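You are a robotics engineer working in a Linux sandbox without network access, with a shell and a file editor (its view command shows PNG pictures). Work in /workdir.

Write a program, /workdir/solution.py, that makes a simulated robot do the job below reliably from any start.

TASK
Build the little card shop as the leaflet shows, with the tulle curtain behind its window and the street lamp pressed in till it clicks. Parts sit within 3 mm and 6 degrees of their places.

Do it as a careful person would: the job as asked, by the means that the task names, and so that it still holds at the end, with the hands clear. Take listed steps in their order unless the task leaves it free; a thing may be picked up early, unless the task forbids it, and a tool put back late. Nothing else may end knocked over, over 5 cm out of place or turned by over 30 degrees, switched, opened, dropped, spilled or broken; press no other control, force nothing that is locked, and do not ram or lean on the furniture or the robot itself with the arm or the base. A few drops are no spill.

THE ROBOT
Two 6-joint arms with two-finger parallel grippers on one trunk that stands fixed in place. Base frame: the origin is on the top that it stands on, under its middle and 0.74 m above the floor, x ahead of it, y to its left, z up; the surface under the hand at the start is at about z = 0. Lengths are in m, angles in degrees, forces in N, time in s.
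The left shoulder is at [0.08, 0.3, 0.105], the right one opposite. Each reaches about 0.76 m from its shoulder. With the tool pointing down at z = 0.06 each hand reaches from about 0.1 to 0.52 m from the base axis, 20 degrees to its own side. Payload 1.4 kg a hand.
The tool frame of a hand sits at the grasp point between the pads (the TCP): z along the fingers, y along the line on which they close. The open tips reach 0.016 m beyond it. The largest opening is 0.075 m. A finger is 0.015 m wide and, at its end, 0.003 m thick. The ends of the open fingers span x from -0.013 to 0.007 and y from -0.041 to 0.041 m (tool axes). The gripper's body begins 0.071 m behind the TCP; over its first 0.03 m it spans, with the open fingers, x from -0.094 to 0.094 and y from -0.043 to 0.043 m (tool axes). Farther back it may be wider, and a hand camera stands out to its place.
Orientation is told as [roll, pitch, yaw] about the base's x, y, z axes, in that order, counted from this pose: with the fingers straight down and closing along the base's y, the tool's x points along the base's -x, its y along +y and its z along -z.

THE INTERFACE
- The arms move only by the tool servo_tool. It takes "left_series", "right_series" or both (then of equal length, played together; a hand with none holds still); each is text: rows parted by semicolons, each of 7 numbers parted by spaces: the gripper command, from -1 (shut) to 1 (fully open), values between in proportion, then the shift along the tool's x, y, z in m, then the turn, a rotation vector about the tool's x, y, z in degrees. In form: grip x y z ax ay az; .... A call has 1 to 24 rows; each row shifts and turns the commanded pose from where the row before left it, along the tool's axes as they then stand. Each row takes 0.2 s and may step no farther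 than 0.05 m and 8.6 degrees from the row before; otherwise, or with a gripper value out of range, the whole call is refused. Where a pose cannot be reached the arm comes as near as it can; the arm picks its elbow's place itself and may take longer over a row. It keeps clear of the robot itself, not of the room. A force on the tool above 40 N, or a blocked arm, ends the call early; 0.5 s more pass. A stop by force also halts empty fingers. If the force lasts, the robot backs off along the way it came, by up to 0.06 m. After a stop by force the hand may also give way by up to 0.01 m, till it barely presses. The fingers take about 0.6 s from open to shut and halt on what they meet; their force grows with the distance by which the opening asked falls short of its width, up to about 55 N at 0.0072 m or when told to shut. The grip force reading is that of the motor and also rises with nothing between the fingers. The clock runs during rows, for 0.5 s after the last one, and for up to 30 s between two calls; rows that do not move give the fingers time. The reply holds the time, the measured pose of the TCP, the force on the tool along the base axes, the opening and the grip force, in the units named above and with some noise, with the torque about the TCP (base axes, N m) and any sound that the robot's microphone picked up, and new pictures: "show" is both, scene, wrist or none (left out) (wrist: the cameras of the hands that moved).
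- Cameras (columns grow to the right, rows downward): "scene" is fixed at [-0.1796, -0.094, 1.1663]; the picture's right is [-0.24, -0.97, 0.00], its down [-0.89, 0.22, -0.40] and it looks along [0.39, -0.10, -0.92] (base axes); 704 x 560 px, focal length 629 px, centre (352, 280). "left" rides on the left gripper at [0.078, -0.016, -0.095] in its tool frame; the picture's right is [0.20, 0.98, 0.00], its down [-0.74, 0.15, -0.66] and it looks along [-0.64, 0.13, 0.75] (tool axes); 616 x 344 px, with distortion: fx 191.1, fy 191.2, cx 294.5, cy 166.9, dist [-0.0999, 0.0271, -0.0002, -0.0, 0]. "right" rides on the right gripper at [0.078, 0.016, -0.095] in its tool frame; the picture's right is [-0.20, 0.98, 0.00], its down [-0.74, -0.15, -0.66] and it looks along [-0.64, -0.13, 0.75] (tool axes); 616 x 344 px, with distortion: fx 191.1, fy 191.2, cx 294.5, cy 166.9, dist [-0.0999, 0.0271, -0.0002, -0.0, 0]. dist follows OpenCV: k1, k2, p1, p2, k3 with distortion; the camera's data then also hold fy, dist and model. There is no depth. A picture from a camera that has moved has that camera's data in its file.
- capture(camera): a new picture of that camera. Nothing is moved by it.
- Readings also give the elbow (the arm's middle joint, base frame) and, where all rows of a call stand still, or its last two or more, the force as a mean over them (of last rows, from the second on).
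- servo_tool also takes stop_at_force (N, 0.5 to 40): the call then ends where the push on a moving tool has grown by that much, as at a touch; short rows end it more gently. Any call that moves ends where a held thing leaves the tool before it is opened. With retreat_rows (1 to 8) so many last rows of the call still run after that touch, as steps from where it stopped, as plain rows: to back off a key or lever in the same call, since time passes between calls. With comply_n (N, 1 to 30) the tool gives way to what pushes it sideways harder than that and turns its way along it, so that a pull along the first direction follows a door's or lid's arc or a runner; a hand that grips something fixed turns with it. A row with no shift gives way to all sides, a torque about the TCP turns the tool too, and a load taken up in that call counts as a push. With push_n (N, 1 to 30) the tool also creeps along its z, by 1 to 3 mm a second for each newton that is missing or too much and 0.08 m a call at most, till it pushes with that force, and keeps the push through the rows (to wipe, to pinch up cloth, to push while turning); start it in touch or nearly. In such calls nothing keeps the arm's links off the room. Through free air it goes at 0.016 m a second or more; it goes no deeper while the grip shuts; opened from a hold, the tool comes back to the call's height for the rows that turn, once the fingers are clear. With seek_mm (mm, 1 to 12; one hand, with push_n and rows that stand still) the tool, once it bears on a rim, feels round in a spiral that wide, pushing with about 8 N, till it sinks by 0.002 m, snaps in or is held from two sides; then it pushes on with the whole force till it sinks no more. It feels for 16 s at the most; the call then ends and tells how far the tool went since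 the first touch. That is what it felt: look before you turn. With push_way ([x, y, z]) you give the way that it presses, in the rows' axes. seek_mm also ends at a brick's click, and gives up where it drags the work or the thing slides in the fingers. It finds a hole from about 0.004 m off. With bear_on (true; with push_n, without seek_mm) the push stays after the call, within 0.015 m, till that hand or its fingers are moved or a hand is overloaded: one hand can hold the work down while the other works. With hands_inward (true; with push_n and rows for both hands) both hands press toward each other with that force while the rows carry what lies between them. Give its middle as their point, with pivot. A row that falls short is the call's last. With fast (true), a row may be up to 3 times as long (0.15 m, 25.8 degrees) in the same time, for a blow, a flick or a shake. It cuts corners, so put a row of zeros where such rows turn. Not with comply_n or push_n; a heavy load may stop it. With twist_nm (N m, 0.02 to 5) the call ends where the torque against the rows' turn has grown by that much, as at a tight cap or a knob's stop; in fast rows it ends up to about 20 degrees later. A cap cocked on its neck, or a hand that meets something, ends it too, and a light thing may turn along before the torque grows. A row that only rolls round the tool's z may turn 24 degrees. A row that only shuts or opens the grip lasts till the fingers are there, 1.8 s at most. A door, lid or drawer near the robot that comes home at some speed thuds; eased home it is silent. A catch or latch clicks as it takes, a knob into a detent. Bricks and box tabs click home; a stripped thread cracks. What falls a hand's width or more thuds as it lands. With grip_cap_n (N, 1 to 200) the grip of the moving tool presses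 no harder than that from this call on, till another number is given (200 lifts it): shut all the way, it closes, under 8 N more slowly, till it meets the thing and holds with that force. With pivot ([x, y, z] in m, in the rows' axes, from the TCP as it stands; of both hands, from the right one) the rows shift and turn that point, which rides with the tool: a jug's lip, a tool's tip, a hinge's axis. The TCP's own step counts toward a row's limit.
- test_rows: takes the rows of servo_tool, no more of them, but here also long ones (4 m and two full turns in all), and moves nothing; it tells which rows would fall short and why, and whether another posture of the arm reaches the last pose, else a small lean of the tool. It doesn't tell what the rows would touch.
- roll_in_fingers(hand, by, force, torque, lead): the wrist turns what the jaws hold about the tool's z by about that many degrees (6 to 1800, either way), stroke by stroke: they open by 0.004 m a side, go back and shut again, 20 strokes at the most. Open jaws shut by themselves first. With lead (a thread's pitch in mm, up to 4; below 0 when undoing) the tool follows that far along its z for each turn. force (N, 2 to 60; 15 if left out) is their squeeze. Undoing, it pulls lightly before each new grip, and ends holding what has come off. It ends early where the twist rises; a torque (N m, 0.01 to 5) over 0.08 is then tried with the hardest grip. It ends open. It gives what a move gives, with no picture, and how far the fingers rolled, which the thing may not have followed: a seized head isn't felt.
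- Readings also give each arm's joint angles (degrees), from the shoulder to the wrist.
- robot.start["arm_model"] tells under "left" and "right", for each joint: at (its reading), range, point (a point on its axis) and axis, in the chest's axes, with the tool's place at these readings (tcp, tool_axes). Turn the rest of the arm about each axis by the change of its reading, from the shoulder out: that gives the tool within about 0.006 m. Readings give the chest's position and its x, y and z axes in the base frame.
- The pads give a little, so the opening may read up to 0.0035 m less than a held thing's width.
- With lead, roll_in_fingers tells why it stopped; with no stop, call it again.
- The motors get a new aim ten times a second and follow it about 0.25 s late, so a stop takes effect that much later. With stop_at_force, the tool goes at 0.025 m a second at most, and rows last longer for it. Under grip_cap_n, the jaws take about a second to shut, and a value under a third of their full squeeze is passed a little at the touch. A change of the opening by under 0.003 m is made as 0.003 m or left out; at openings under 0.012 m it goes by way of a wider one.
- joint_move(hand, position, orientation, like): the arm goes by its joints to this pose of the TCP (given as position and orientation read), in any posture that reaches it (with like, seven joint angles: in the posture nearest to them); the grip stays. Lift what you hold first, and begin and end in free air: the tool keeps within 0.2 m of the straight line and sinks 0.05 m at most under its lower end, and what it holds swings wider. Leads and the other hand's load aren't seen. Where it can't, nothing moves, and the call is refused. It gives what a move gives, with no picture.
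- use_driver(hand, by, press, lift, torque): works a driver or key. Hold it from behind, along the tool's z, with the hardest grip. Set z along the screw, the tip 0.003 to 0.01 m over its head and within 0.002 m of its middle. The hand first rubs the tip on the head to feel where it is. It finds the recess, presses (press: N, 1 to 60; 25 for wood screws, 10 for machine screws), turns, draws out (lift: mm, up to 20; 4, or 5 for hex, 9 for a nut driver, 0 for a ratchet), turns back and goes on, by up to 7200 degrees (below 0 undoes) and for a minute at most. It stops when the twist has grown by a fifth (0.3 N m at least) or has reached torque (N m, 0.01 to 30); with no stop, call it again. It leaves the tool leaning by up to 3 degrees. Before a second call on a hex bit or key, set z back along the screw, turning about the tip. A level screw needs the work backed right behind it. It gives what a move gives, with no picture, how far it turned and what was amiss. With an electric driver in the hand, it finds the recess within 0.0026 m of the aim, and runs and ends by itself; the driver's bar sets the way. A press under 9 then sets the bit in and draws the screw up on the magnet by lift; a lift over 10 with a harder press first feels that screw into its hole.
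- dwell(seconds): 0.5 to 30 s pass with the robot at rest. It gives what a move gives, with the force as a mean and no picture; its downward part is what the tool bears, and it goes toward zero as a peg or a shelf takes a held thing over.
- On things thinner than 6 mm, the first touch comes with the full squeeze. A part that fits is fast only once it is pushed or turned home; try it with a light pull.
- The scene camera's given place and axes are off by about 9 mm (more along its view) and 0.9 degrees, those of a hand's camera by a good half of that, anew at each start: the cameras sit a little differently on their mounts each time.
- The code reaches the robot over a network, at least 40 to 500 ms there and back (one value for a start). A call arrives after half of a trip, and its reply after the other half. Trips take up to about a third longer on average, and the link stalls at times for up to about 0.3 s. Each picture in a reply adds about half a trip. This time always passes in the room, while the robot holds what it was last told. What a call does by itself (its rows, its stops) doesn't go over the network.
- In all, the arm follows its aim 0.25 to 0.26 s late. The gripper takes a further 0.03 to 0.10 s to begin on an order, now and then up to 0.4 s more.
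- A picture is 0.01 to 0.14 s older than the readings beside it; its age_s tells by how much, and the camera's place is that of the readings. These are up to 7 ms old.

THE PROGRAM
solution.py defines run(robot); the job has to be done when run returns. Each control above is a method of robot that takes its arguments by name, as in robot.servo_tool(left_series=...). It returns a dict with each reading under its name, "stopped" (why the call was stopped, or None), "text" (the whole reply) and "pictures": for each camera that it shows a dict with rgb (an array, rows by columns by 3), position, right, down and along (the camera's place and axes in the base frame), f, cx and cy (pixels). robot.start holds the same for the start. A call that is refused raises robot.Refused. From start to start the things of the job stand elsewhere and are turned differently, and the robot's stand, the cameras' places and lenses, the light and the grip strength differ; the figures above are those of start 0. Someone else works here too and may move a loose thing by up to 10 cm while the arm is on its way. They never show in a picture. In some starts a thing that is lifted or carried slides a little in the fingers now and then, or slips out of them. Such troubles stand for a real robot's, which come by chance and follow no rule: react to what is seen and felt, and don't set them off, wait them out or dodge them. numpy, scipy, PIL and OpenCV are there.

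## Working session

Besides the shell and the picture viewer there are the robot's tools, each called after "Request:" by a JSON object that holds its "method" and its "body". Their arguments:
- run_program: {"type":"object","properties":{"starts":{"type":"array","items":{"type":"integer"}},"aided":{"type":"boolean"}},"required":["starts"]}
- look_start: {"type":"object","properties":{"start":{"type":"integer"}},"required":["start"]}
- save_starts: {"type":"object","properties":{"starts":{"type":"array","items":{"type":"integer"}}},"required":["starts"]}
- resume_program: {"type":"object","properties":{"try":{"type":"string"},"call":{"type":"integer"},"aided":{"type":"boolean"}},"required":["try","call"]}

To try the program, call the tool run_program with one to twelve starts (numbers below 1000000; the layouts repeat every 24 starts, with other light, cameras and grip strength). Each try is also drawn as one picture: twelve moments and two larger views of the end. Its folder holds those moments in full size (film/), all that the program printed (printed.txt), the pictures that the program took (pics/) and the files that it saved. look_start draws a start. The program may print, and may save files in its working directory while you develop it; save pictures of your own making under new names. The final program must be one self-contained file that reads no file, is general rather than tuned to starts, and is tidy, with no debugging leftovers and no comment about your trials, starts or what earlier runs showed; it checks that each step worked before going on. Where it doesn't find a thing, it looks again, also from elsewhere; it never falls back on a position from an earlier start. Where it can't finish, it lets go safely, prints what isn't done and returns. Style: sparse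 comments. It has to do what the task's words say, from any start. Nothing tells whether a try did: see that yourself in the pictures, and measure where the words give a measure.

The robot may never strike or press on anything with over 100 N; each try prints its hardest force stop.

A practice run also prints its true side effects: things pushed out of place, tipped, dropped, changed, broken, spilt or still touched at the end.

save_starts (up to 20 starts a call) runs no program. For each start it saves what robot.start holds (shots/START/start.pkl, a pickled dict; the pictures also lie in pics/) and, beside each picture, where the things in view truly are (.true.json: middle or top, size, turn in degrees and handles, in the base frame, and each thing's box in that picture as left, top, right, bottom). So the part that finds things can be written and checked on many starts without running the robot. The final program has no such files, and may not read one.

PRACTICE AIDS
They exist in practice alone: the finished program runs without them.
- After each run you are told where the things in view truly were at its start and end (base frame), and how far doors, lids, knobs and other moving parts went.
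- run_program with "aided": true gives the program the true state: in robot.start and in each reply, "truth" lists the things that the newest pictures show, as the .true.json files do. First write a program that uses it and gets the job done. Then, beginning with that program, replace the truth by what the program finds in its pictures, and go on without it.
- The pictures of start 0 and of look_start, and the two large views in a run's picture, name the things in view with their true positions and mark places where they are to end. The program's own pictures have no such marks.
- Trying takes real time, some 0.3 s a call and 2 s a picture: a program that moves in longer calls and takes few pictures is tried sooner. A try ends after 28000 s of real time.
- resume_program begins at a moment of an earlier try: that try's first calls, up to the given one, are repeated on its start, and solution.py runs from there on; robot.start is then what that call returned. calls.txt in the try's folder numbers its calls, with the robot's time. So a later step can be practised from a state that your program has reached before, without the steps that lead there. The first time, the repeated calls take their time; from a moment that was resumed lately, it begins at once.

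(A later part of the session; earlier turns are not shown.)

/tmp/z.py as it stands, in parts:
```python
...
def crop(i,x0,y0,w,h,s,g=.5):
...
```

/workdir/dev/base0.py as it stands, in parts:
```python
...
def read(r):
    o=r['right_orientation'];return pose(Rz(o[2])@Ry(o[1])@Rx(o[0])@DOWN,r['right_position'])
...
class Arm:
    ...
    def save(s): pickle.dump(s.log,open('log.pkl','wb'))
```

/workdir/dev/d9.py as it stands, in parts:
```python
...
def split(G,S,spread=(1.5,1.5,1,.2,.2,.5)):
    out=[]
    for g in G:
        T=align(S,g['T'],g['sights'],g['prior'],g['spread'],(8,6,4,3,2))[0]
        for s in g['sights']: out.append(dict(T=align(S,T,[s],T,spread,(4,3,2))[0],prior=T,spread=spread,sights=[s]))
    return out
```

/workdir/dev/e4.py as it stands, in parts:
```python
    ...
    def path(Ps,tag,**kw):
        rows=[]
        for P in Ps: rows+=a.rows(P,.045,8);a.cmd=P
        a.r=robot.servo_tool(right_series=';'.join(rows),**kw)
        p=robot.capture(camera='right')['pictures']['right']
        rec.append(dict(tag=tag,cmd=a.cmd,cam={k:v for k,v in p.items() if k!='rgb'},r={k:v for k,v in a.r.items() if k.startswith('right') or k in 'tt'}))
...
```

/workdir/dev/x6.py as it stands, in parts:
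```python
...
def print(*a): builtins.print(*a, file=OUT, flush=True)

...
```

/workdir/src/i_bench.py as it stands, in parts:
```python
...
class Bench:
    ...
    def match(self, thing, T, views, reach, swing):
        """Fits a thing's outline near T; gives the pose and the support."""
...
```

```bash
cd /workdir && cat src/j_build.py
```

```text
# ---------------------------------------------------------------- picking up and setting in

# Offsets along and across the fingers at which a mouth is felt for; the third finds its rim.
FEEL = [(0, 0), (0, 0), (0, 4.5), (0, 0), (1.6, 0), (-1.6, 0), (0, 1.4), (0, -1.4), (3.2, 0), (-3.2, 0),
        (1.6, 1.4), (-1.6, -1.4), (-1.6, 1.4), (1.6, -1.4), (3.2, 1.4), (-3.2, -1.4), (-3.2, 1.4), (3.2, -1.4),
        (4.8, 0), (-4.8, 0)]


class Handler(Bench):
    """Moves one part at a time; site is where the part in the hand is to go."""

    def __init__(self, robot):
        super().__init__(robot)
        self.site = self.origin = self.grasp = self.grip = self.imprint = None
        self.twist, self.missing, self.unchecked = 1, [], []
        self.shaken = self.unseen = False

    def take(self, part, grasp):
        """Notes how a part lies in the fingers that have just closed on it."""
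        arm = self.arm
        off = vector(inv(arm.pose) @ part.pose @ grasp)
        self.load, self.grasp, self.grip = part, grasp, arm.gap
        self.origin = Site(part.base, (0, 0, 0), 0, part.local)
        part.seated, part.dropped, part.sway = False, False, 0
        part.base, part.local = arm, frame(off * [1, 0, 1, 0, 1, 0]) @ inv(grasp)
        self.regard(arm.look())

    def regard(self, view):
        """Fits the part in the hand to a picture, and notes how it shows there."""
        part, lean, screens = self.load, 1 if self.load.round else .15, self.screens(view, self.load)
        ranges, spread = (span(3, .5), span(1, .5), 0, 0, 0, 0), (2, .6, .15, lean + .3, lean, .3)
        if part.shape is ROOF:
            ranges, spread = (span(9, 1), span(1, 1), span(4, 1), 0, 0, 0), (4, .6, 1.5, .45, .2, .4)
        shown, support = fit(part.shape, part.local, [(view, view.hand, screens)], ranges, spread, about=self.grasp)
        self.imprint, self.unseen = Imprint(view, part.shape, shown, screens), support < .35
        self.shown = shown  # dev
        if not (part.slot or self.unseen):
            part.local = shown

    def check_load(self, view):
        self.load.local = self.imprint.follow(view, self.obstacles()) @ self.load.local
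        if self.unseen:
            self.regard(view)
        elif self.load.round:
            self.check_swivel(view)

    def check_swivel(self, view):
        """A round part can swivel between the pads."""
        part, screens = self.load, self.screens(view, self.load)
        sights, ranges = [(view, view.hand, screens)], (span(3, 1.5), 0, 0, span(3, 3), span(21, 3), 0)
        as_noted = align(part.shape, part.local, sights, part.local, [.05] * 6, [1.5])[1]
        shown, support = fit(part.shape, part.local, sights, ranges, (1.5, .3, .5, 3, 8, .3), about=inv(part.local))
        if support > max(as_noted + .18 + tilt_of(inv(part.local) @ shown) / 200, .35):
            print('   SWIVEL', vector(shown @ inv(part.local)), '%.2f %.2f' % (as_noted, support))  # dev
            part.local, self.imprint = shown, Imprint(view, part.shape, shown, screens)

    def spot(self, part, views, reach):
        """Renews the pose of a part that is about to be picked up."""
        if part.base:
            self.track(part.base, views)
        elif not self.locate(part, views, reach, reach):
            raise Astray(part)

    def approach(self, part, grasp):
        """Joint angles down to where the fingertips are just over a part, and from there on to the grasp."""
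        hand = part.pose @ grasp
        way = self.way_down(hand, hand[:3, 3])
        over = self.space().height(self.arm.model.pose(way)) > apply(part.pose, part.shape.corners)[:, 2].max() + 7
        return way[over], way[over.sum() - 1:]

    def reach_for(self, part, grasp):
        arm, way = self.arm, self.approach(part, grasp)[1]
        goal, sag = arm.model.pose(way[-1]), arm.sag
        for within in (0, 2, 2.5, 3, 3.5, 4):
            if np.linalg.norm((arm.pose - goal)[:3, 3]) > within:
                arm.go(way, stop_at_force=15)
                arm.ease()
                way = arm.model.joints(straight(arm.pose, goal))
        if np.linalg.norm((arm.pose - goal)[:3, 3]) > 7:
            arm.sag = sag
            raise Trouble('the hand did not get to it')

    def straddle(self, part, grasp):
        """Lowers the open fingers astride a card that leans, so that they will close on it upright."""
        top = shift(*grasp[:3, 3])
        point = inv(grasp) @ top
        self.hover(part, point, part.pose @ top, 22, True)
        self.track(part.base, [self.arm.look()])
        self.alight(part, point, part.pose @ top @ shift(y=part.bias), 0)
        self.arm.ease()

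    def close_on(self, part, grasp, reach):
        arm, breadth = self.arm, width(part, grasp)
        arm.opening = breadth + part.play
        self.travel(self.approach(part, grasp)[0][0])
        views = [arm.look()]
        try:
            self.spot(part, views, 9)
        except Astray:
            views = self.circle_round(part.middle, 2, 150, 260)
            self.spot(part, views, 9)
            self.travel(self.approach(part, grasp)[0][0])
        arm.go(self.approach(part, grasp)[0])
        views.append(arm.look())
        in_sight = len(views[-1].outline(part.shape, part.pose, self.screens(views[-1], part))[0]) > 30
        least = .34 if part.shape is POT else .44
        if not part.base and in_sight and self.match(part, part.pose, views[-1:], 4.5, 4.5)[1] < least:
            raise Astray(part)
        self.spot(part, views, 4.5)
        reach(part, grasp)
        arm.fingers(0)
        if arm.gap < .8 or abs(arm.gap + 1 - breadth) > 1.5 + breadth / 6:
            arm.fingers(max(breadth, arm.gap) + 11)
            self.unchecked += [part] * bool(part.base)
            raise Trouble('the fingers did not close on it')
        self.take(part, grasp)

    def lift(self, depth):
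        """Draws the part in the hand out of its seat and up."""
        start = self.load.pose
        self.arm.go([self.carry_to(T) for T in straight(start, shift(z=depth + 4) @ start, 4)])
        self.rise()
        self.check_load(self.arm.look())

    def carry_to(self, pose):
        """Joint angles that bring the part in the hand to a pose."""
        return self.joints(pose @ inv(self.load.local), pose[:3, 3])

    def sight(self):
        """Renews the poses of the part in the hand and of what it goes into."""
        view = self.arm.look()
        self.check_load(view)
        if self.load.shape is not ROOF:
            self.track(self.site.host, [view])

    def line_up(self):
        """Brings the part in the hand to just over its mouth."""
        def way():
            over = shift(z=self.site.depth + 10) @ self.site.pose
            return self.way_down(over @ inv(self.load.local), over[:3, 3])
        self.travel(way()[0])
        self.sight()
        self.arm.go(way())
        self.sight()

    def landing(self, part, point, target):
        """Where the shoulder alone would bring a frame fixed to the tool down to the level of a target.

        Gives the other joints' errors there, the same in mm, the shoulder's turn, and its turn per mm.
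        """
        model, q = self.arm.model, self.arm.q.copy()
        J = model.jacobian(q, point)
        for _ in range(3):
            miss = vector(inv(target) @ model.pose(q) @ point)
            q[1] -= miss[2] / J[2, 1]
        J = model.jacobian(q, point)
        used = [0, 1, 3] if part.round else [0, 1, 3, 5]
        rows = [0, 1, 2, 5][:len(used)]
        error = np.zeros(6)
        error[used] = np.linalg.solve(J[rows][:, used], miss[rows])
        error[1] = 0
        lever = np.hypot(J[0], J[1]) + np.abs(np.radians(J[5])) * part.shape.high[0]
        return error, np.abs(error) * lever, q[1] - self.arm.q[1], -1 / J[2, 1]

    def hover(self, part, point, target, height, free):
        """Goes to where a turn of the shoulder alone brings the point down by a height, to the target."""
        self.arm.ease()
        q = self.joints(target @ inv(point), target[:3, 3])
        self.arm.go(q - [0, height * self.landing(part, point, target)[3], 0, 0, 0, 0], free=free)
        self.arm.ease()

    def alight(self, part, point, target, beyond):
        """Takes fine aim from where the hand hovers, and lets it down."""
        for within in np.linspace(.3, .6, 8):
            error, size, *_ = self.landing(part, point, target)
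            if size.max() < within:
                break
            self.arm.nudge(-error * (size >= within))
        *_, drop, per_mm = self.landing(part, point, target)
        self.arm.dip(drop + beyond * per_mm)

    def offset(self):
        """Where the part in the hand is against its seat."""
        return (self.load.pose - self.site.pose)[:3, 3]

    def lower(self, height, **options):
        """Moves the part in the hand straight to a height above its seat."""
        x, y, now = self.offset()
        heights = np.linspace(now, height, int(abs(now - height) / 5) + 3)[1:]
        self.arm.go([self.carry_to(shift(x, y, h) @ self.site.pose) for h in heights], free=False, **options)

    def try_mouth(self, x, y, afresh):
        """Lets the part down at an offset from its mouth; gives how far it went in."""
        part, site = self.load, self.site
        mouth = shift(x, y, site.depth)
        if site.host is self.rack:
            # Its slots are long: only offsets across them count, and one corner can lead the way.
            mouth = shift(0, y + x / 2, site.depth) @ turn('y', 1.5)
        self.hover(part, part.local, site.pose @ mouth, 4, afresh)
        if afresh or part.round:
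            self.sight()
        if part.round and tilt_of(part.pose) > 3:
            if tilt_of(self.grasp @ part.local) > 8:
                raise Trouble('it has turned in the fingers')
            self.hover(part, part.local, site.pose @ mouth, 4, afresh)
        self.alight(part, part.local, site.pose @ mouth, 4)
        self.lower(site.depth - 10)
        return site.depth - self.offset()[2]

    def enter(self):
        """Lowers the part into its mouth, feeling round for it where it is not met at once."""
        part, site = self.load, self.site
        needed = {ROOF: 4.3, LAMP: 3.9}.get(part.shape, 5.2 if site.depth < 10 else 6.3)
        across = np.degrees(np.arctan2(-part.local[1, 0], part.local[1, 1]))
        for n, (x, y, _) in enumerate(apply(turn('z', across), np.c_[FEEL, np.zeros(len(FEEL))])):
            sunk = self.try_mouth(x, y, n % 3 == 0)
            if sunk > needed:
                return
            self.lower(site.depth + (14 if n < 2 else 4) + max(-sunk, 0))
            if n == 2 and sunk < -.5:
                part.local = part.local @ shift(z=sunk - 1.5)
                view = self.arm.look()
                self.imprint = Imprint(view, part.shape, part.local, self.screens(view, part))
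        self.missing.append(site.host.base or site.host)
        raise Trouble('it would not go in')

    def wedge(self):
        """Twists a card in its loose slot till both its ends bear, so that it stays upright."""
        T, roll = self.load.pose, self.arm.q[5]
        self.twist = math.copysign(5, roll if abs(roll) > 105 else -self.twist)
        goal = T @ turn('z', self.twist - yaw_of(inv(self.site.pose) @ T))
        self.arm.go([self.carry_to(U) for U in straight(T, goal, 2)], free=False)
        if abs(yaw_of(inv(self.site.pose) @ self.load.pose)) > 4.3:
            raise Trouble('it is not in its slot with both ends')

    def loosen(self, part):
        self.arm.ease()
        self.arm.ease()
        if part.slot:
            self.arm.slacken()
        self.arm.fingers(self.grip + 11)

    def click_in(self, lamp):
        """Presses the lamp home with the fingertips on its foot, as it would tip if pressed from higher up."""
        arm = self.arm
        point = inv(arm.pose) @ lamp.pose @ shift(z=-12)
        self.hover(lamp, point, lamp.pose, 4, True)
        self.alight(lamp, point, lamp.pose, 0)
        with contextlib.suppress(Trouble):
            arm.fingers(13)
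            touch = shift(z=lamp.pose[2, 3] + 31 - arm.pose[2, 3]) @ arm.pose
            arm.go(arm.model.joints(straight(arm.pose, touch, 3)), free=False)
            for force in range(8, 39, 5):
                if not arm.clicked and np.linalg.norm((arm.pose @ point - lamp.pose)[:2, 3]) < 10:
                    arm.press(shift(z=15), force)
        self.loosen(lamp)
        if not arm.clicked:
            raise Trouble('it did not click')

    def settle(self):
        """Presses the part in the hand to the bottom of its seat and lets go of it."""
        part, site = self.load, self.site
        if site.depth:
            self.arm.press(part.local, 6)
        if part.shape in CARDS and site.host is not self.rack:
            self.wedge()
        self.loosen(part)
        self.load, part.base, part.local = None, site.host, site.local
        if part.shape is LAMP and site.depth:
            self.click_in(part)
        part.seated, part.dropped = site.host is part.home.host, bool(fallen(site.local))
        part.settings += part.seated
        self.unchecked += [part] * bool(site.depth)
        self.shaken |= part.seated
        self.rise()
        self.arm.set_aim()

    def set_in(self):
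        self.line_up()
        if self.site.depth:
            self.enter()
        if not 0 < self.site.depth < 10:
            self.lower(-3, stop_at_force=18)
        self.settle()
```

```bash
cd /workdir && sed -n 1,120p src/k_job.py; sed -n 260,300p src/k_job.py; cat src/h_plan.py src/e_search.py
```

```text
# ---------------------------------------------------------------- the whole job

NO_WAY = np.inf, None, None


class Builder(Handler):
    """Decides on each move, checks that it worked, and puts right what did not."""

    def __init__(self, robot):
        super().__init__(robot)
        self.hindrances, self.roomy = {}, False

    def make_room(self):
        """Slides the plinth a little by a post where the arm's foot would keep the hand from a socket."""
        arm, steps = self.arm, SIDESTEPS[np.hypot(*SIDESTEPS.T) < 30]
        poses = shift(*steps.T) @ self.plinth.pose
        room = ARM_FOOT.distance(apply(poses, [outline.mean(0) for outline in SOCKETS]), 42.).min(1)
        best = (room + 10 * separation(PLINTH, poses, self.obstacles(self.plinth)).clip(max=4)).argmax()
        if room[best] < room[0] + 5:
            return
        post = max(self.plinth.pose @ shift(*np.transpose(POSTS), 70), key=from_base)
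        hands = post @ turn('z', range(0, 360, 90)) @ DOWN
        hand = hands[np.nanargmin(np.abs(arm.model.joints(hands)[:, 5]))]
        arm.opening = 40
        way = self.way_down(hand, hand[:3, 3])
        self.travel(way[0])
        self.track(self.plinth, [arm.look()])
        with contextlib.suppress(Trouble):
            arm.go(way, stop_at_force=15)
            arm.fingers(0)
            pull = shift(*steps[best] + 10 * unit(steps[best])) @ arm.pose
            arm.go(arm.model.joints(straight(arm.pose, pull, 3)), free=False, stop_at_force=15)
        arm.ease()
        arm.fingers(40)
        self.rise()
        self.plinth.put(poses[best])
        self.find(self.plinth)

    def hindrance(self, part, pose, depth, grasp, play):
        """The cost of getting to a part that sits so deep at a pose, with the fingers open by play, and away again."""
        arm, hand, breadth, around = self.arm, pose @ grasp, width(part, grasp), self.obstacles(part)
        # A part that has fallen may well lie against something.
        laden = Space(arm.model, around, breadth + max(play, 11), None if play and part.dropped else (part.shape, inv(grasp)))
        empty = Space(arm.model, around + [(part.shape, pose)], breadth + max(play, 11))
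        try:
            for space, rise in ((laden, depth + 8), (empty, 0)):
                way = space.column(self.joints(shift(z=rise) @ hand, pose[:3, 3] + [0, 0, rise]), self.ceiling() + 12)
                if len(way) > 1 and space.clearance_between(way[:-1], way[1:]).min() < 1:
                    return np.inf
            route = empty.route(arm.q, way[-1], self.ceiling())
        except NoWay:
            return np.inf
        if from_base(hand) > 200:
            return 0
        if not self.load and abs(arm.opening - breadth - play) > 3:
            arm.fingers(breadth + play)
        costs = (cost for margin, cost in ((8, 0), (4, 3), (0, 8)) if not arm.falls_short(route, way[::-1], margin))
        return next(costs, 20)

    def choose(self, part, start, depth, site):
        """The best (cost, grasp, site) for carrying a part from start to a site."""
        best = NO_WAY
        for cost, grasp, turned in rank_grasps(self.arm.model, self.obstacles(part), part, start, depth, site):
            for pose, deep, play in ((start, depth, part.play), (turned.pose, site.depth, 0)):
                key = *(pose @ grasp).round(2).ravel(), play
                if cost < best[0] and key not in self.hindrances:
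                    self.hindrances[key] = self.hindrance(part, pose, deep, grasp, play)
                cost += self.hindrances.get(key, 0)
            if cost < best[0]:
                best = cost, grasp, turned
        return best

    def stations(self, part, slope=(0, 0, 0)):
        """Places at which a part can be set down for a new grasp; a slope favours one side of the table."""
        if part.slot:
            spots = sorted(grid(span(60, 15), span(112, 56), [RAIL_TOP]), key=lambda spot: math.dist(spot, part.slot.mouth))
            sites = [Site(self.rack, spot, part.slot.depth, turn('z', yaw))
                     for spot in spots for yaw in range(0, 360 // part.turns, 180)]
            free = separation(part.shape, np.array([site.pose for site in sites]), self.obstacles(part, self.rack)) > 8
            return list(itertools.compress(sites, free))
        reach = np.linalg.norm(TABLE[..., :2] - BASE[:2], axis=2)
        room = self.room_on_table(3, part.shape.high[0] + 90, part) - part.shape.high[0]
        score = room - 10 * np.maximum(45 - room, 0) - (reach - 320) ** 2 / 400 + TABLE @ slope
        score[(TABLE[..., 1] < -720) | (TABLE[..., 1] > -100) | (TABLE[..., 0] < 80)] = -np.inf
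        spot = TABLE.reshape(-1, 3)[score.argmax()]
        across = turn('z', np.angle(complex(*(spot - BASE)[:2]), deg=True) + 90)
        lying = [resting(part.shape, turn('y', 105))] if on_head(part.pose) else attitudes(part.shape)[1:]
        poses = [turn('z', yaw) for yaw in np.arange(0, 1 if part.round else 360 / part.turns, 45)]
        poses += [turn('z', yaw) @ A for A in lying if not on_head(A) for yaw in (0, 180, 90, 270)]
        return [Site(None, tuple(spot), 0, across @ A) for A in poses]

    def way_home(self, part, start, depth, stations, direct=True):
        """The first move, as (cost, grasp, site), of the best way home from start.

        Where the direct way is awkward, the part is set down at a station and gripped anew.
        """
        best = self.choose(part, start, depth, part.home) if direct and not by_tips(start) else NO_WAY
        for n, station in enumerate(stations):
            if best[0] < 8 + n / 8 or fallen(station.pose) and (best[0] < 20 or not fallen(start)):
                break
            cost, grasp, site = self.choose(part, start, depth, station)
            if cost + 3 < best[0] and not on_head(start):
                further = [other for other in stations if fallen(station.pose) and not fallen(other.pose)]
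                cost += self.way_home(part, station.pose, station.depth, further)[0]
            if cost + 3 < best[0]:
                best = cost + 3, grasp, site
        return best

    def plan(self, part, away):
        self.hindrances = {}
        for slope in np.c_[[0, .3, .5, .5, .8]] * self.random.normal(size=(5, 3)):
            cost, grasp, site = self.way_home(part, part.pose, part.depth, self.stations(part, slope), not away)
            if site:
                self.cost = cost  # dev
                return grasp, site
        raise NoWay('no grasp will do')

    def refuge(self, *preferred):

    def review(self):
        """Steps back and looks at the finished shop from its front."""
        views = self.circle_round(apply(self.plinth.pose, [(0, -26, 72)])[0], 2, 240, 340)
        if not self.locate(self.plinth, views, 4.5, 2):
            raise Trouble('the shop does not look as it should')

    def let_go(self):
        """Sets down what the hand still holds, and gets the hand clear."""
        if self.load:
            self.missing = []
            with contextlib.suppress(Trouble):
                self.recover(None)
                self.work(lambda: self.load)
        if self.load:
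            with contextlib.suppress(Trouble):
                self.arm.go([self.carry_to(shift(z=-h) @ self.load.pose) for h in np.arange(4, self.load.pose[2, 3] + 6, 4)],
                            free=False, stop_at_force=6)
            self.arm.fingers(self.grip + 11)
            self.load = None
        self.rise()


def run(robot):
    builder = Builder(robot)
    try:
        builder.survey()
        builder.work(builder.due)
        builder.review()
        print('The shop is built.')
    except Exception as trouble:
        print(f'Stopping: {trouble}.')
        builder.let_go()
    undone = [part.name for part in builder.parts if not part.seated or part in builder.unchecked]
    if undone:
        print(f'Not done: {", ".join(undone)}.')


# ---------------------------------------------------------------- choosing a grasp

def by_tips(pose):
    """Tells whether only the fingertips can get at a part: it has fallen, or stands right at the arm's foot."""
    return bool(fallen(pose) or from_base(pose) < 82)


def grasps(part, tips):
    """Poses of the TCP in a part's frame, the side and tilt of each, and how poor a hold each is."""
    step = 15 if part.round else 90 if part.shape in (COUNTER, CHIMNEY) else 180
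    holds = grid([0], FALLEN[part.shape][1], [0]) if tips else np.c_[part.holds, [0] * len(part.holds)]
    if tips and part.shape.high[2] < 40:
        holds = np.vstack([holds, grid([0], [part.shape.high[2] / 2], [-90, 90])])
    side, tilt, k = grid(range(0, 360, step), span(175 if tips else 55, 5), range(len(holds))).T
    ways = np.c_[side, tilt, holds[k.astype(int)]]
    side, tilt, x, z, endwise = ways[(ways[:, 4] == 0) | (np.abs(tilt) <= step / 2)].T
    cost = np.hypot((x - x[0]) / 25, (z - z[0]) / 8).clip(max=5) + (2 * (endwise != 0) if tips else (tilt / 25) ** 2)
    if part.shape is LAMP and not tips:
        cost += (z < LANTERN) * (tilt / 10) ** 2
    hands = turn('z', side) @ turn('x', endwise) @ turn('y', tilt) @ DOWN
    return shift(x, 0, z) @ hands @ shift(z=-11 * tips), side, tilt, cost


def width(part, grasp):
    """The part's breadth between the fingers."""
    corners = part.shape.corners
    gripped = corners[corners[:, 2] > min(grasp[2, 3] - 14, corners[:, 2].max() - 1)]
    return 2 * np.abs(apply(inv(grasp), gripped)[:, 1]).max()


def site_cost(model, obstacles, part, site, poses, rise, play):
    """How awkward each grasp is for a part at a site, with the fingers open by play."""
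    sites, hands = shift(z=[0, rise]) @ site, site @ poses
    q, lean = within_reach(model, sites[:, None] @ poses, sites[:, None, :3, 3], 4)
    cost = 2 * np.exp(-model.room(q).min(0).clip(0) / 3) + 2 * lean[0] + lean[1] + (hands[:, 2, 1] / .25) ** 2
    cost += 3 * (1 - model.room(q + np.sign(q) * [0, 0, 0, 0, 0, 4]).min(0)).clip(0)
    cost[np.isnan(q).any((0, 2)) | (hands[:, 2, 2] > -.5) | (np.abs(hands[:, 2, 1]) > .4)] = np.inf
    gaps = np.round([width(part, G) + play for G in poses])
    for gap in np.unique(gaps):
        k, space = (gaps == gap) & np.isfinite(cost), Space(model, obstacles, gap)
        if k.any():
            clear = np.minimum(space.clearance(q[0, k]), space.height(hands[k]))
            cost[k] += np.where(clear > 1, 6 * np.exp(-clear.clip(0) / 2.5), np.inf)
            cost[k] += (30 - space.from_foot(q[0, k])) / 4
    return cost


def rank_grasps(model, obstacles, part, start, depth, site):
    """(cost, grasp, site) for the ways to carry a part from start, where it sits that deep, to a site; best first."""
    poses, side, tilt, cost = grasps(part, by_tips(start))
    for grasp in part.failures:
        cost += 4 * (np.linalg.norm(vector(inv(grasp) @ poses), axis=1) < 12)
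    take = cost + site_cost(model, obstacles, part, start, poses, depth + 6, part.play)
    if np.isinf(take).all():
        return []
    if part.shape is LAMP and site.depth:
        # It goes in held by its foot, with the fingertips just over the floor.
        leave = site_cost(model, obstacles, part, shift(z=6) @ site.pose, poses, 6, 11)
        leave[poses[:, 2, 3] == LANTERN] = np.inf
    else:
        leave = site_cost(model, obstacles, part, site.pose, poses, site.depth + 4, 11)
    if part.shape is POT and site.depth:
        # Held aslant, it swivels at a touch on the socket's rim.
        leave += 7 * (np.abs(tilt) > 30)
    i, j = np.flatnonzero(np.isfinite(take)), np.flatnonzero(np.isfinite(leave))
    i, j = (index[k] for index, k in zip((i, j), np.nonzero(tilt[i, None] == tilt[j])))
    spin = side[j] - side[i]
    same = (spin * part.turns % 360 == 0) & (np.abs(turn('z', spin) @ poses[i] - poses[j]).max((1, 2)) < .1)
    i, j, spin = i[same], j[same], spin[same]
    best = np.argsort(take[i] + leave[j])
    best = best[np.sort(np.unique(i[best], return_index=True)[1])][:200]
    return [(take[i[k]] + leave[j[k]], poses[i[k]], site.turned(spin[k])) for k in best]


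# ---------------------------------------------------------------- searching the table

CELL = 3
TABLE = grid(range(-180, 480, CELL), range(-900, 90, CELL), [0]).reshape(220, 330, 3)


def tints(view):
    """Each pixel's shade, redness and blueness against the bare table; NaN on the hand itself."""
    hand = np.zeros(view.grey.shape, np.uint8)
    for rings in view.fingers[0].lofts:
        for piece in zip(rings, rings[1:]):
            X = apply(inv(view.camera) @ view.hand, np.linspace(*piece, 6).reshape(-1, 3))
            if X[:, 2].min() > 5:
                cv2.fillConvexPoly(hand, cv2.convexHull(view.pixel(X).astype(np.int32)), 1)
    hand = cv2.dilate(hand, np.ones((9, 9))) > 0
    colour = np.where(hand[..., None], np.nan, np.log(view.rgb + 10))
    uv = view.pixel(apply(inv(view.camera), TABLE[60:210:4, 80:280:4].reshape(-1, 3)))
    mat = sample(colour, uv[view.inside(uv)])
    mat = mat[mat[:, 0] - mat[:, 2] > .12]
    if len(mat) < 20:
        return colour * np.nan
    mat = np.median(mat[mat[:, 1] >= np.median(mat[:, 1]) - .3], 0)
    return (colour - mat) @ np.float32([[0, 1, 0], [1, -1, -1], [0, 0, 1]])


def likeness(views, X, colour):
    """How well, from 0 to 1, the pictures agree that the points X have a colour."""
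    votes, total = 0., .5
    for view in views:
        if view.tints is None:
            view.tints = tints(view)
        local = apply(inv(view.camera), X.reshape(-1, 3))
        uv = view.pixel(local)
        k = view.inside(uv)
        vote = np.full(len(uv), np.nan)
        vote[k] = np.exp(-(((sample(view.tints, uv[k]) - colour[:3]) / colour[3:]) ** 2).sum(1) / 4)
        weight = np.isfinite(vote) / (1 + (np.linalg.norm(local, axis=1) / 400) ** 4)
        votes, total = votes + np.nan_to_num(vote) * weight, total + weight
    return (votes / total).reshape(X.shape[:-1]).astype(np.float32)


def colour_peaks(paint, views, yaws, allowed, count):
    """The likeliest poses on the table for a thing with coloured points, and their scores."""
    maps = {}
    scores = np.zeros((len(yaws),) + TABLE.shape[:2], np.float32)
    for point, colour in paint:
        key = round(point[2]), colour
        if key not in maps:
            maps[key] = np.log(likeness(views, TABLE + [0, 0, point[2]], colour) + .08)
        for score, (x, y, _) in zip(scores, apply(turn('z', yaws), [point])[:, 0] / CELL):
            score += cv2.warpAffine(maps[key], np.float32([[1, 0, -y], [0, 1, -x]]), score.shape[::-1],
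                                    borderValue=-2.5)
    best, peaks = np.exp(scores.max(0) / len(paint)) * allowed, []
    for _ in range(count):
        i, j = np.unravel_index(best.argmax(), best.shape)
        peaks.append((best[i, j], shift(*TABLE[i, j]) @ turn('z', yaws[scores[:, i, j].argmax()])))
        best[np.linalg.norm(TABLE - TABLE[i, j], axis=2) < 25] = 0
    return peaks
```

```bash
cd /workdir && python - <<'E'
import glob,re,os
n=0
for d in sorted(glob.glob('runs/*')):
    m=re.match(r'runs/(\d+)_(.*)',d)
    if int(m[1])<30: continue
    f=d+'/dev.txt' if os.path.exists(d+'/dev.txt') else d+'/printed.txt'
    if not os.path.exists(f): continue
    t=open(f).read()
    if 'resum' in d: continue
    n+=1
    s=re.findall(r'Trouble with the ([a-z ]+): stopped in row (\d+)[^\n]*left the tool',t)
    if s:
        print(d[5:], s, 'BUILT' if 'The shop is built' in t else re.findall(r'Stopping[^\n]*',t))
print(n)
E
```

```text
033_start17 [('rear wall', '6')] ['Stopping: the rear wall could not be set in.']
034_start20 [('counter', '8'), ('counter', '9'), ('counter', '1')] ['Stopping: the counter could not be set in.']
043_start36 [('lamp', '7')] ['Stopping: the chimney could not be set in.']
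047_start34 [('left pot', '5')] BUILT
049_start46 [('lamp', '1')] ['Stopping: the lamp could not be set in.']
049_start59 [('lamp', '1')] ['Stopping: the lamp could not be set in.']
050_start51 [('counter', '8')] ['Stopping: the counter could not be set in.']
052_start53 [('dress form', '4')] BUILT
054_start57 [('front wall', '8')] ['Stopping: the front wall could not be set in.']
054_start63 [('rear wall', '4')] ['Stopping: the rear wall could not be set in.']
055_start57 [('roof', '4')] BUILT
056_start66 [('dress form', '8')] ['Stopping: the front wall could not be set in.']
057_start68 [('dress form', '8')] ['Stopping: the dress form could not be set in.']
057_start73 [('sign', '12')] ['Stopping: the sign could not be set in.']
059_start11 [('sign', '12')] ['Stopping: the sign could not be set in.']
059_start12 [('left pot', '8')] ['Stopping: the roof could not be set in.']
059_start7 [('lamp', '7')] BUILT
059_start8 [('left pot', '4')] BUILT
059_start9 [('right pot', '9')] BUILT
063_start16 [('dress form', '14'), ('chimney', '12')] BUILT
064_start88 [('front wall', '18')] ['Stopping: the front wall could not be set in.']
065_start101 [('sign', '4')] BUILT
067_start118 [('roof', '6')] BUILT
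071_start138 [('dress form', '4'), ('dress form', '5')] BUILT
071_start139 [('gate', '8')] ['Stopping: the gate could not be set in.']
072_start138 [('sign', '13')] ['Stopping: the sign could not be set in.']
073_start155 [('gate', '4')] ['Stopping: the gate could not be set in.']
192
```

```bash
cd /workdir && python - <<'E'
from PIL import Image
import glob
L=['033_start17','054_start57','054_start63','057_start73','059_start11','064_start88','071_start139','072_start138','073_start155']
ims=[]
for l in L:
    fs=sorted(glob.glob(f'runs/{l}/film/*'))
    print(l,[f.split('/')[-1] for f in fs[-3:]], Image.open(fs[-1]).size if fs else None)
E
```

```text
033_start17 [] None
054_start57 [] None
054_start63 [] None
057_start73 ['09_916s.png', '10_1072s.png', '11_1192s.png'] (640, 400)
059_start11 ['09_1647s.png', '10_2026s.png', '11_2488s.png'] (640, 400)
064_start88 ['09_1422s.png', '10_1848s.png', '11_2177s.png'] (640, 400)
071_start139 ['09_813s.png', '10_903s.png', '11_1032s.png'] (640, 400)
072_start138 ['09_1150s.png', '10_1421s.png', '11_1635s.png'] (640, 400)
073_start155 ['09_1307s.png', '10_1613s.png', '11_1912s.png'] (640, 400)
```

```bash
cd /workdir && ls runs/033_start17 runs/054_start57 runs/054_start63; python - <<'E'
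from PIL import Image
import glob,os
L=['033_start17','054_start57','054_start63','057_start73','059_start11','064_start88','071_start139','072_start138','073_start155']
ims=[]
W=Image.new('RGB',(520*3,400*3))
for i,l in enumerate(L):
    f=f'runs/{l}/film.png'
    if os.path.exists(f):
        im=Image.open(f).crop((60,600,580,1000)); W.paste(im,(520*(i%3),400*(i//3)))
W.save('/tmp/o.png')
E
```

```text
runs/033_start17:
calls.pkl
calls.txt
dev.txt
film.png
printed.txt
solution.py

runs/054_start57:
calls.pkl
calls.txt
dev.txt
film.png
log000.pkl
log050.pkl
log100.pkl
log150.pkl
log200.pkl
printed.txt
solution.py

runs/054_start63:
calls.pkl
calls.txt
dev.txt
film.png
log000.pkl
log050.pkl
printed.txt
solution.py
```

View /tmp/o.png

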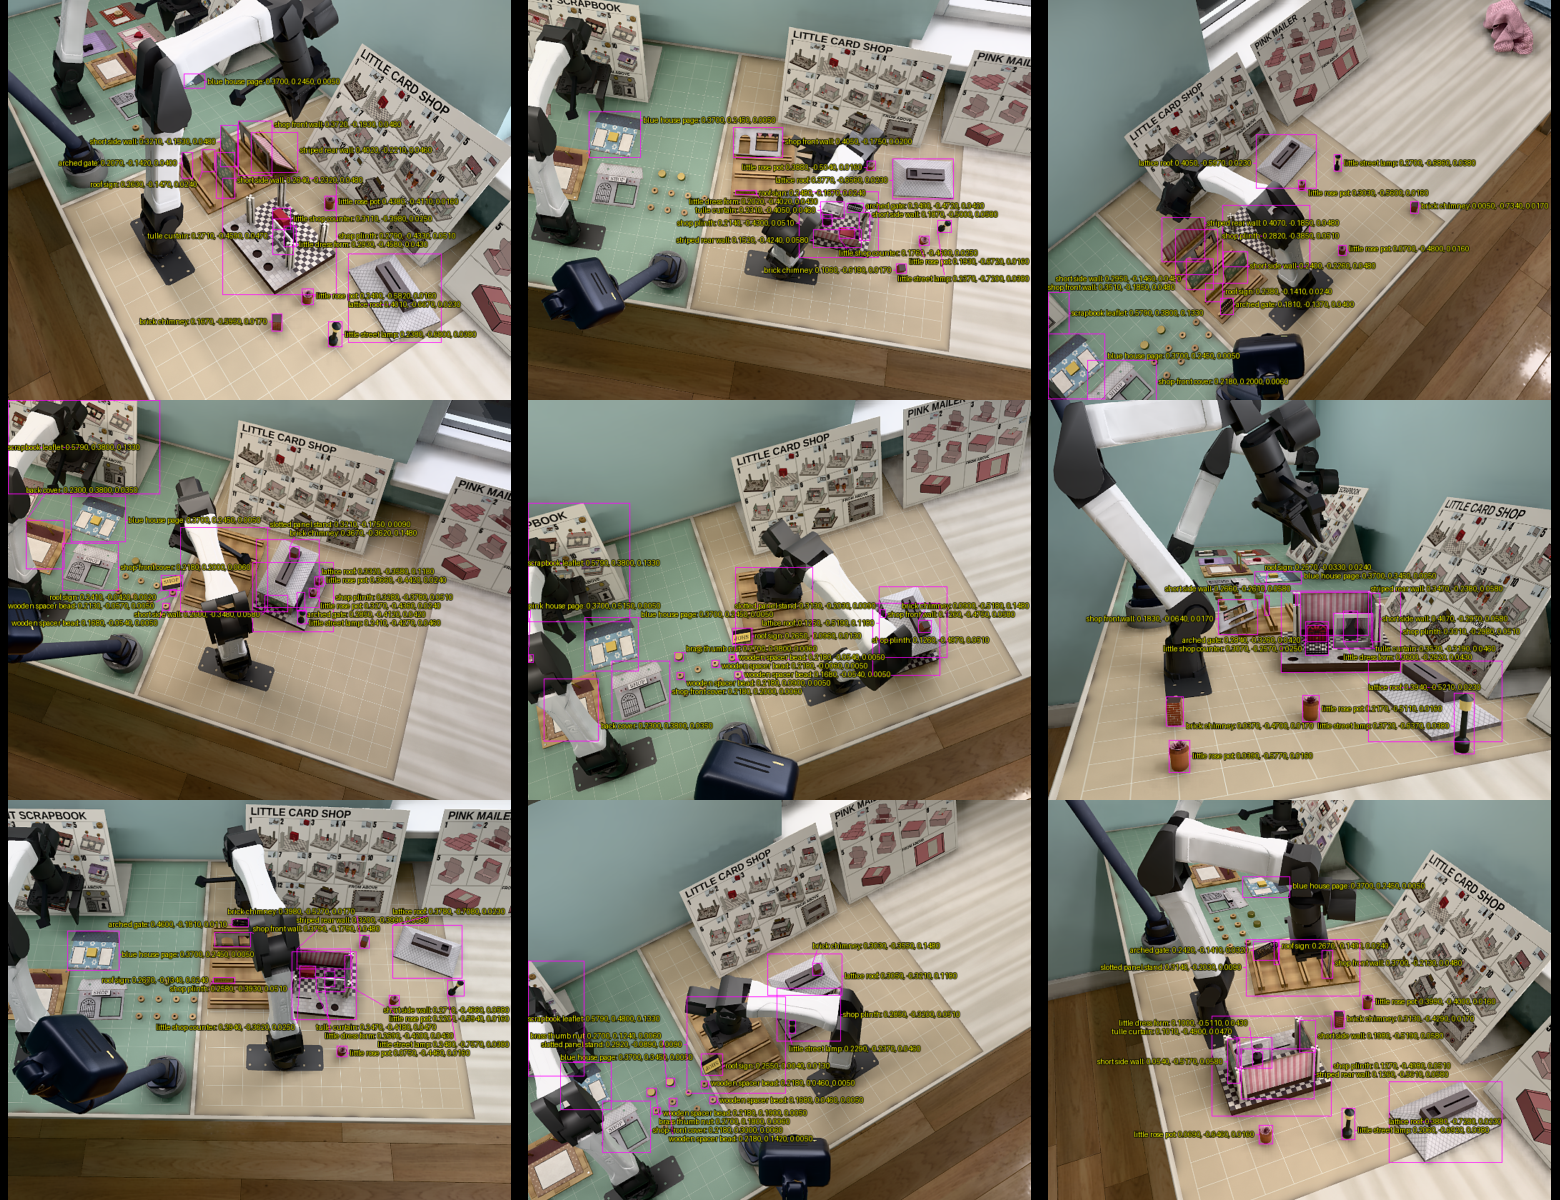

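```bash
cd /workdir && cat src/d_view.py src/b_shape.py
```

```text
# ---------------------------------------------------------------- pictures

def sample(image, uv):
    flat = uv.reshape(-1, 2).astype(np.float32)
    rows = np.pad(flat, ((0, 1024 - len(flat) % 1024), (0, 0))).reshape(-1, 1024, 2)
    out = cv2.remap(image, rows, None, cv2.INTER_LINEAR, borderMode=cv2.BORDER_REPLICATE)
    return out.reshape((-1,) + image.shape[2:])[:len(flat)].reshape(uv.shape[:-1] + image.shape[2:])


def steepest(image):
    return np.percentile(np.hypot(*np.gradient(image)), 99.5) + 1e-3


class View:
    """One picture of the hand camera."""

    def __init__(self, picture, gap, model):
        self.rgb = picture['rgb'].astype(np.float32)
        self.grey = self.rgb.mean(2)
        self.light = (self.rgb / 255) ** 2.2
        self.sharpness = steepest(self.grey) / steepest(cv2.GaussianBlur(self.grey, (0, 0), 1.5))
        self.focal = np.array([picture['f'], picture.get('fy', picture['f'])])
        self.centre = np.array([picture['cx'], picture['cy']])
        self.dist = np.asarray(picture.get('dist', np.zeros(5)))
        told = shift(*np.asarray(picture['position']) * 1000)
        told[:3, :3] = np.transpose([picture['right'], picture['down'], picture['along']])
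        self.q = MOTORS.joints(frame(vector(told)) @ inv(MOUNT))
        self.gap, self.board, self.tints, self.fields = gap, None, None, {}
        self.place(model)

    def place(self, model):
        self.shoulder, *_, self.hand = model.links(self.q)
        self.camera = self.hand @ model.mount
        self.fingers = hand_shape(round(self.gap)), self.hand

    def warp(self, xy):
        k1, k2, p1, p2, k3 = self.dist
        x, y = xy[..., 0], xy[..., 1]
        r = np.minimum(x * x + y * y, 6)
        gain = 1 + r * (k1 + r * (k2 + r * k3))
        return np.stack([x * gain + 2 * p1 * x * y + p2 * (r + 2 * x * x),
                         y * gain + 2 * p2 * x * y + p1 * (r + 2 * y * y)], -1)

    def pixel(self, X):
        """Pixels of points in the camera's frame."""
        xy = np.clip(X[..., :2] / np.maximum(X[..., 2:], 1e-3), -9, 9)
        return np.where(X[..., 2:] > 5, self.warp(xy) * self.focal + self.centre, -99)

    def ray(self, uv):
        xy = seen = (uv - self.centre) / self.focal
        for _ in range(15):
            xy = xy + .8 * (seen - self.warp(xy))
        return np.concatenate([xy, np.ones_like(xy[..., :1])], -1)

    def inside(self, uv, border=3):
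        return ((uv > border) & (uv < np.array(self.grey.shape[::-1]) - 1 - border)).all(-1)

    def on_plane(self, uv, z):
        d = self.ray(uv) @ self.camera[:3, :3].T
        return self.camera[:3, 3] + d * (z - self.camera[2, 3]) / np.minimum(d[..., 2:], -1e-3)

    def hidden(self, X, screens, grow=1.):
        """Which of the world points X lie behind one of the (shape, pose) screens."""
        out = np.zeros(len(X), bool)
        for shape, T in screens:
            local = apply(inv(T), np.vstack([self.camera[:3, 3], X]))
            out |= shape.hides(local[0], local[1:], grow)
        return out

    def outline(self, shape, T, screens=()):
        """Points on the edges of a shape that can be seen from here, and their directions."""
        eye = (inv(T) @ self.camera)[:3, 3]
        front = ((eye - shape.points) * shape.normals).sum(-1) > 0
        k = np.flatnonzero((front[0] != front[1]) | (front[0] & shape.sharp))
        k = k[self.inside(self.pixel(apply(inv(self.camera) @ T, shape.points[k])))]
        k = k[~shape.hides(eye, shape.points[k], -.1)]
        k = k[~self.hidden(apply(T, shape.points[k]), screens)]
        return shape.points[k], shape.along[k]

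    def project_edges(self, T, points, along):
        """Pixel, normal and length in the picture of each piece of edge."""
        T = inv(self.camera) @ T
        uv = self.pixel(apply(T, points))
        way = self.pixel(apply(T, points + along)) - uv
        return uv, unit(way[..., ::-1] * [1, -1]), np.linalg.norm(way, axis=-1)

    def edge_field(self, blur):
        """Each pixel's edge as a vector at twice its angle, of length 1 on a clear edge's crest."""
        if blur not in self.fields:
            gy, gx = np.gradient(cv2.GaussianBlur(self.light ** .4, (0, 0), blur), axis=(0, 1))
            crest = cv2.dilate((gx * gx + gy * gy).sum(2), np.ones((2 * round(2 * blur) + 1,) * 2))
            field = np.dstack([(gx * gx - gy * gy).sum(2), 2 * (gx * gy).sum(2)])
            self.fields[blur] = field / (crest + (.025 / blur) ** 2)[..., None]
        return self.fields[blur]

    def find_edges(self, uv, normal, reach):
        """Offset along each normal of the likeliest edge, and its contrast from 0 to 1."""
        steps = np.arange(-reach - 1.5, reach + 1.6, .5)
        line = uv[:, None] + normal[:, None] * steps[:, None]
        side = normal[:, None, ::-1] * [.7, -.7]
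        light = sum(sample(self.light, line + k * side) for k in (-1, 0, 1)) / 3
        light = (light[:, :-2] + 2 * light[:, 1:-1] + light[:, 2:]) / 4
        scale = (light.mean(1, keepdims=True) + .01) ** .6
        slope = np.linalg.norm((light[:, 2:] - light[:, :-2]) / scale, axis=2)
        a, b, c, at = slope[:, :-2], slope[:, 1:-1], slope[:, 2:], steps[3:-3]
        contrast = np.where((b >= a) & (b > c), b * b / (b * b + (.05 * self.sharpness) ** 2), 0)
        best = (contrast * np.exp(-(at / reach) ** 2)).argmax(1)
        a, b, c, contrast = (x[np.arange(len(uv)), best] for x in (a, b, c, contrast))
        return at[best] + .25 * np.clip((c - a) / (2 * b - a - c + 1e-9), -1, 1), contrast


def score_poses(shape, T, poses, sights, blur=.7):
    """How well a shape's outline, as it shows at T, lies on edges at each of the poses near T."""
    score, total = np.zeros(len(poses)), 5.
    for view, carrier, screens in sights:
        points, along = view.outline(shape, carrier @ T, screens)
        k = slice(None, None, len(points) // 150 + 1)
        uv, normal, length = view.project_edges(carrier @ poses, points[k], along[k] * k.step)
        (a, b), (x, y) = np.moveaxis(sample(view.edge_field(blur), uv), -1, 0), np.moveaxis(normal, -1, 0)
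        length = np.median(length, 0)
        score += (a * (x * x - y * y) + 2 * b * x * y).clip(-.2) @ length
        total += length.sum()
    return score / total


def align(shape, T, sights, prior, spread, reaches=(4, 2.5, 1.5), about=np.eye(4)):
    """Fits a shape's pose to edges in pictures.

    Each sight is (view, carrier, screens), with the shape at carrier @ T. The fit is drawn
    toward the pose prior by the spread of the six coordinates of the shape's frame about.
    Gives the pose and the share of the outline that lies on an edge.
    """
    nudges, support = frame(.05 * np.eye(6)), 0.
    for reach in reaches:
        rows = []
        for view, carrier, screens in sights:
            points, along = view.outline(shape, carrier @ T, screens)
            if len(points):
                uv, normal, length = view.project_edges(carrier @ T, points, along)
                moved = view.pixel(apply(inv(view.camera) @ carrier @ T @ nudges, points))
                rows.append(np.c_[((moved - uv) * normal).sum(-1).T / .05,
                                  np.transpose(view.find_edges(uv, normal, reach)), length])
        if not rows:
            return T, 0.
        rows = np.vstack(rows)
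        J, (offset, contrast, length) = rows[:, :6], rows[:, 6:].T
        off = vector(inv(prior @ about) @ T @ about)
        P = (vector(inv(prior @ about) @ T @ nudges @ about) - off).T / .05 / np.reshape(spread, (6, 1))
        step = np.zeros(6)
        for scale in np.array([1, .6, .4, .3, .3]) * reach:
            weight = contrast * length / (1 + ((offset - J @ step) / scale) ** 2) ** 2
            step = np.linalg.solve(J.T * weight @ J + P.T @ P, J.T * weight @ offset - P.T @ (off / spread))
        T = T @ frame(step)
        support = (contrast * (np.abs(offset - J @ step) < .7)) @ length / (length.sum() + 5)
    return T, support


def fit(shape, T, sights, ranges, spread, blur=.7, about=np.eye(4)):
    """Tries all offsets from T that the six ranges make in the frame about, and aligns the best."""
    offsets = grid(*ranges)
    poses = T @ about @ frame(offsets) @ inv(about)
    best = poses[(score_poses(shape, T, poses, sights, blur) - 1e-6 * np.abs(offsets).sum(1)).argmax()]
    return align(shape, best, sights, T, spread, (2 + 1.5 * blur, 2, 1.5), about)


class Imprint:
    """The edges that a part shows in the hand, as points in the tool's frame."""

    def __init__(self, view, shape, local, screens):
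        field = view.edge_field(.7)
        uv = np.argwhere(np.linalg.norm(field, axis=2) > .45)[:, ::-1]
        uv = uv[view.inside(uv)]
        camera = inv(view.hand @ local) @ view.camera
        share = shape.depth(camera[:3, 3], apply(camera, view.ray(uv) * 400), .6)
        X = apply(view.camera, view.ray(uv) * 400 * share[:, None])
        k = np.flatnonzero(share < 1)
        k = k[~view.hidden(X[k], screens, 1.5)]
        k = k[::len(k) // 400 + 1]
        self.points, self.edges = apply(inv(view.hand), X[k]), field[uv[k, 1], uv[k, 0]]

    def follow(self, view, screens):
        """The part's motion in the tool's frame: it slides mostly downward, and turns between the pads."""
        k = ~view.hidden(apply(view.hand, self.points), screens, 3)
        down = unit(-view.hand[2, :3] * [1, 0, 1])
        ways = np.array([np.cross([0, 1, 0], down), down, (0, 0, 0)])

        def score(slides, blur):
            motions = shift(*(slides @ ways).T) @ turn('y', slides[:, 2])
            seen = sample(view.edge_field(blur), view.pixel(apply(inv(view.camera) @ view.hand @ motions, self.points[k])))
            match = (seen * self.edges[k]).sum((1, 2)) / ((self.edges[k] ** 2).sum() + 25)
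            return match - np.linalg.norm(slides * [.012, .004, .004], axis=1), motions
        if k.sum() < 30:
            return EYE
        slides = grid(span(4, 1), range(-3, 13), span(8, 1))
        slides = slides[score(slides, 1.)[0].argmax()] + grid(*[span(1, .25)] * 3)
        (scores, motions), (still, _) = score(slides, .7), score(np.zeros((1, 3)), .7)
        self.dbg = still[0], scores.max(), slides[scores.argmax()]  # dev
        if scores.max() < still[0] + .1:
            return EYE
        self.points = apply(motions[scores.argmax()], self.points)
        return motions[scores.argmax()]


def fit_askew(shape, T, sights):
    """Fits a part that may lean any way near T; its support is marked down for that freedom."""
    about = inv(T) @ shift(*apply(T, [shape.middle])[0])
    ranges = span(5, 2.5), span(5, 2.5), span(5, 2.5) + 2.5, span(30, 10), span(30, 10), 0
    T, support = fit(shape, T, sights[-5:], ranges, (5, 5, 5, 20, 20, 10), 1., about)
    return T, support - .1


# ---------------------------------------------------------------- shapes

def box(x0, x1, y0, y1, z0, z1):
    return np.array([oblong(x0, x1, y0, y1, z) for z in (z0, z1)])


def oblong(x0, x1, y0, y1, z):
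    return np.array([(x0, y0, z), (x1, y0, z), (x1, y1, z), (x0, y1, z)], float)


def circle(r, z, x=0., y=0., sides=24):
    a = np.arange(sides) * 2 * np.pi / sides
    return np.stack([x + r * np.cos(a), y + r * np.sin(a), z + 0 * a], -1)


def lathe(*profile):
    return np.array([circle(r, z) for r, z in profile])


def upright(outline, y):
    return np.array([(x, y, z) for x, z in outline], float)


def panel(outline, thickness=3.):
    return np.array([upright(outline, y) for y in (thickness / 2, -thickness / 2)])


class Shape:
    """Solids lofted through convex rings, and marks (closed outlines) on their faces."""

    def __init__(self, lofts, marks=(), step=1.5):
        edges, self.pieces, self.lofts, self.marks = [], [], lofts, marks
        for rings in lofts:
            beside = np.roll(rings, -1, 1)
            sides = unit(np.cross(beside[1:] - rings[:-1], rings[1:] - beside[:-1]))
            axis = unit(np.cross(rings[0] - rings[0].mean(0), beside[0] - rings[0]).sum(0))
            cap = np.tile(axis, (1, rings.shape[1], 1))
            faces = np.concatenate([-cap, sides, cap])
            edges.append(np.concatenate([rings, beside, faces[:-1], faces[1:]], -1))
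            edges.append(np.concatenate([rings[:-1], rings[1:], np.roll(sides, 1, 1), sides], -1))
            for low, high, n in zip(rings, rings[1:], sides):
                if (high[0] - low[0]) @ axis > .01:
                    n, corners = np.vstack([n, -axis, axis]), np.vstack([low, high])
                    middle = corners.mean(0)
                    self.pieces.append((n, (corners @ n.T).max(0), middle,
                                        np.linalg.norm(corners - middle, axis=1).max()))
        for outline, normal in marks:
            n = np.tile(normal, (len(outline), 1))
            edges.append(np.hstack([outline, np.roll(outline, -1, 0), n, n]))
        marked = sum(len(outline) for outline, _ in marks)
        a, b, n1, n2 = np.split(np.vstack([e.reshape(-1, 12) for e in edges]), 4, 1)
        sharp = ((n1 * n2).sum(1) < .8) | (np.arange(len(a)) >= len(a) - marked)
        length = np.linalg.norm(b - a, axis=1)
        count = np.ceil(length / step).astype(int)
        k = np.repeat(np.arange(len(a)), count)
        t = np.concatenate([(np.arange(c) + .5) / max(c, 1) for c in count])
        self.points = a[k] + (b - a)[k] * t[:, None]
        self.along = (b - a)[k] / count[k, None]
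        self.normals, self.sharp = np.stack([n1[k], n2[k]]), sharp[k]
        self.corners = np.vstack([rings.reshape(-1, 3) for rings in lofts])
        self.low, self.high = self.corners.min(0), self.corners.max(0)
        self.middle = (self.low + self.high) / 2
        solid = np.vstack([self.corners, self.points[k < len(a) - marked]])
        self.hull = solid[np.unique(np.round(solid / 4), axis=0, return_index=True)[1]]

    def depth(self, eye, X, grow):
        """How far along the sight lines from the eye to X the shape is met, as a share of them."""
        ray = X - eye
        length = np.linalg.norm(ray, axis=1)
        ray, met = ray / length[:, None], length.copy()
        for n, d, middle, radius in self.pieces:
            ahead = np.clip(ray @ (middle - eye), 0, length)
            k = np.flatnonzero(np.linalg.norm(eye + ray * ahead[:, None] - middle, axis=1)
                               < radius + 2 * abs(grow))
            rate = ray[k] @ n.T + 1e-12
            t = (d + grow - n @ eye) / rate
            enter = np.where(rate < 0, t, 0).max(1)
            met[k] = np.where(enter < np.minimum(np.where(rate > 0, t, 1e9).min(1), met[k]), enter, met[k])
        return met / length

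    def hides(self, eye, X, grow):
        return self.depth(eye, X, grow) < 1

    def distance(self, X, limit=30.):
        out = np.full(X.shape[:-1], limit, float)
        near = ((X > self.low - limit) & (X < self.high + limit)).all(-1)
        if near.any():
            X = X[near].T
            out[near] = np.min([(n @ X - d[:, None]).max(0) for n, d, _, _ in self.pieces], 0)
        return np.minimum(out, limit)


def joined(placed):
    """One shape from (shape, pose) pairs."""
    if len(placed) == 1:
        return placed[0][0]
    return Shape([apply(T, rings) for shape, T in placed for rings in shape.lofts],
                 [(apply(T, outline), T[:3, :3] @ n) for shape, T in placed for outline, n in shape.marks], step=3)


def separation(shape, poses, obstacles):
    """Least distance between a shape at each of the poses and the (shape, pose) obstacles."""
    out = np.full(len(poses), 30.)
    for other, T in obstacles:
        local = inv(T) @ poses
        corners = apply(local, shape.corners)
        near = np.flatnonzero(((corners.max(1) > other.low - 30) & (corners.min(1) < other.high + 30)).all(1))
        for k in (near[i:i + 40] for i in range(0, len(near), 40)):
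            out[k] = np.min([out[k], other.distance(apply(local[k], shape.hull)).min(1),
                             shape.distance(apply(inv(local[k]), other.hull)).min(1)], 0)
    return out
```

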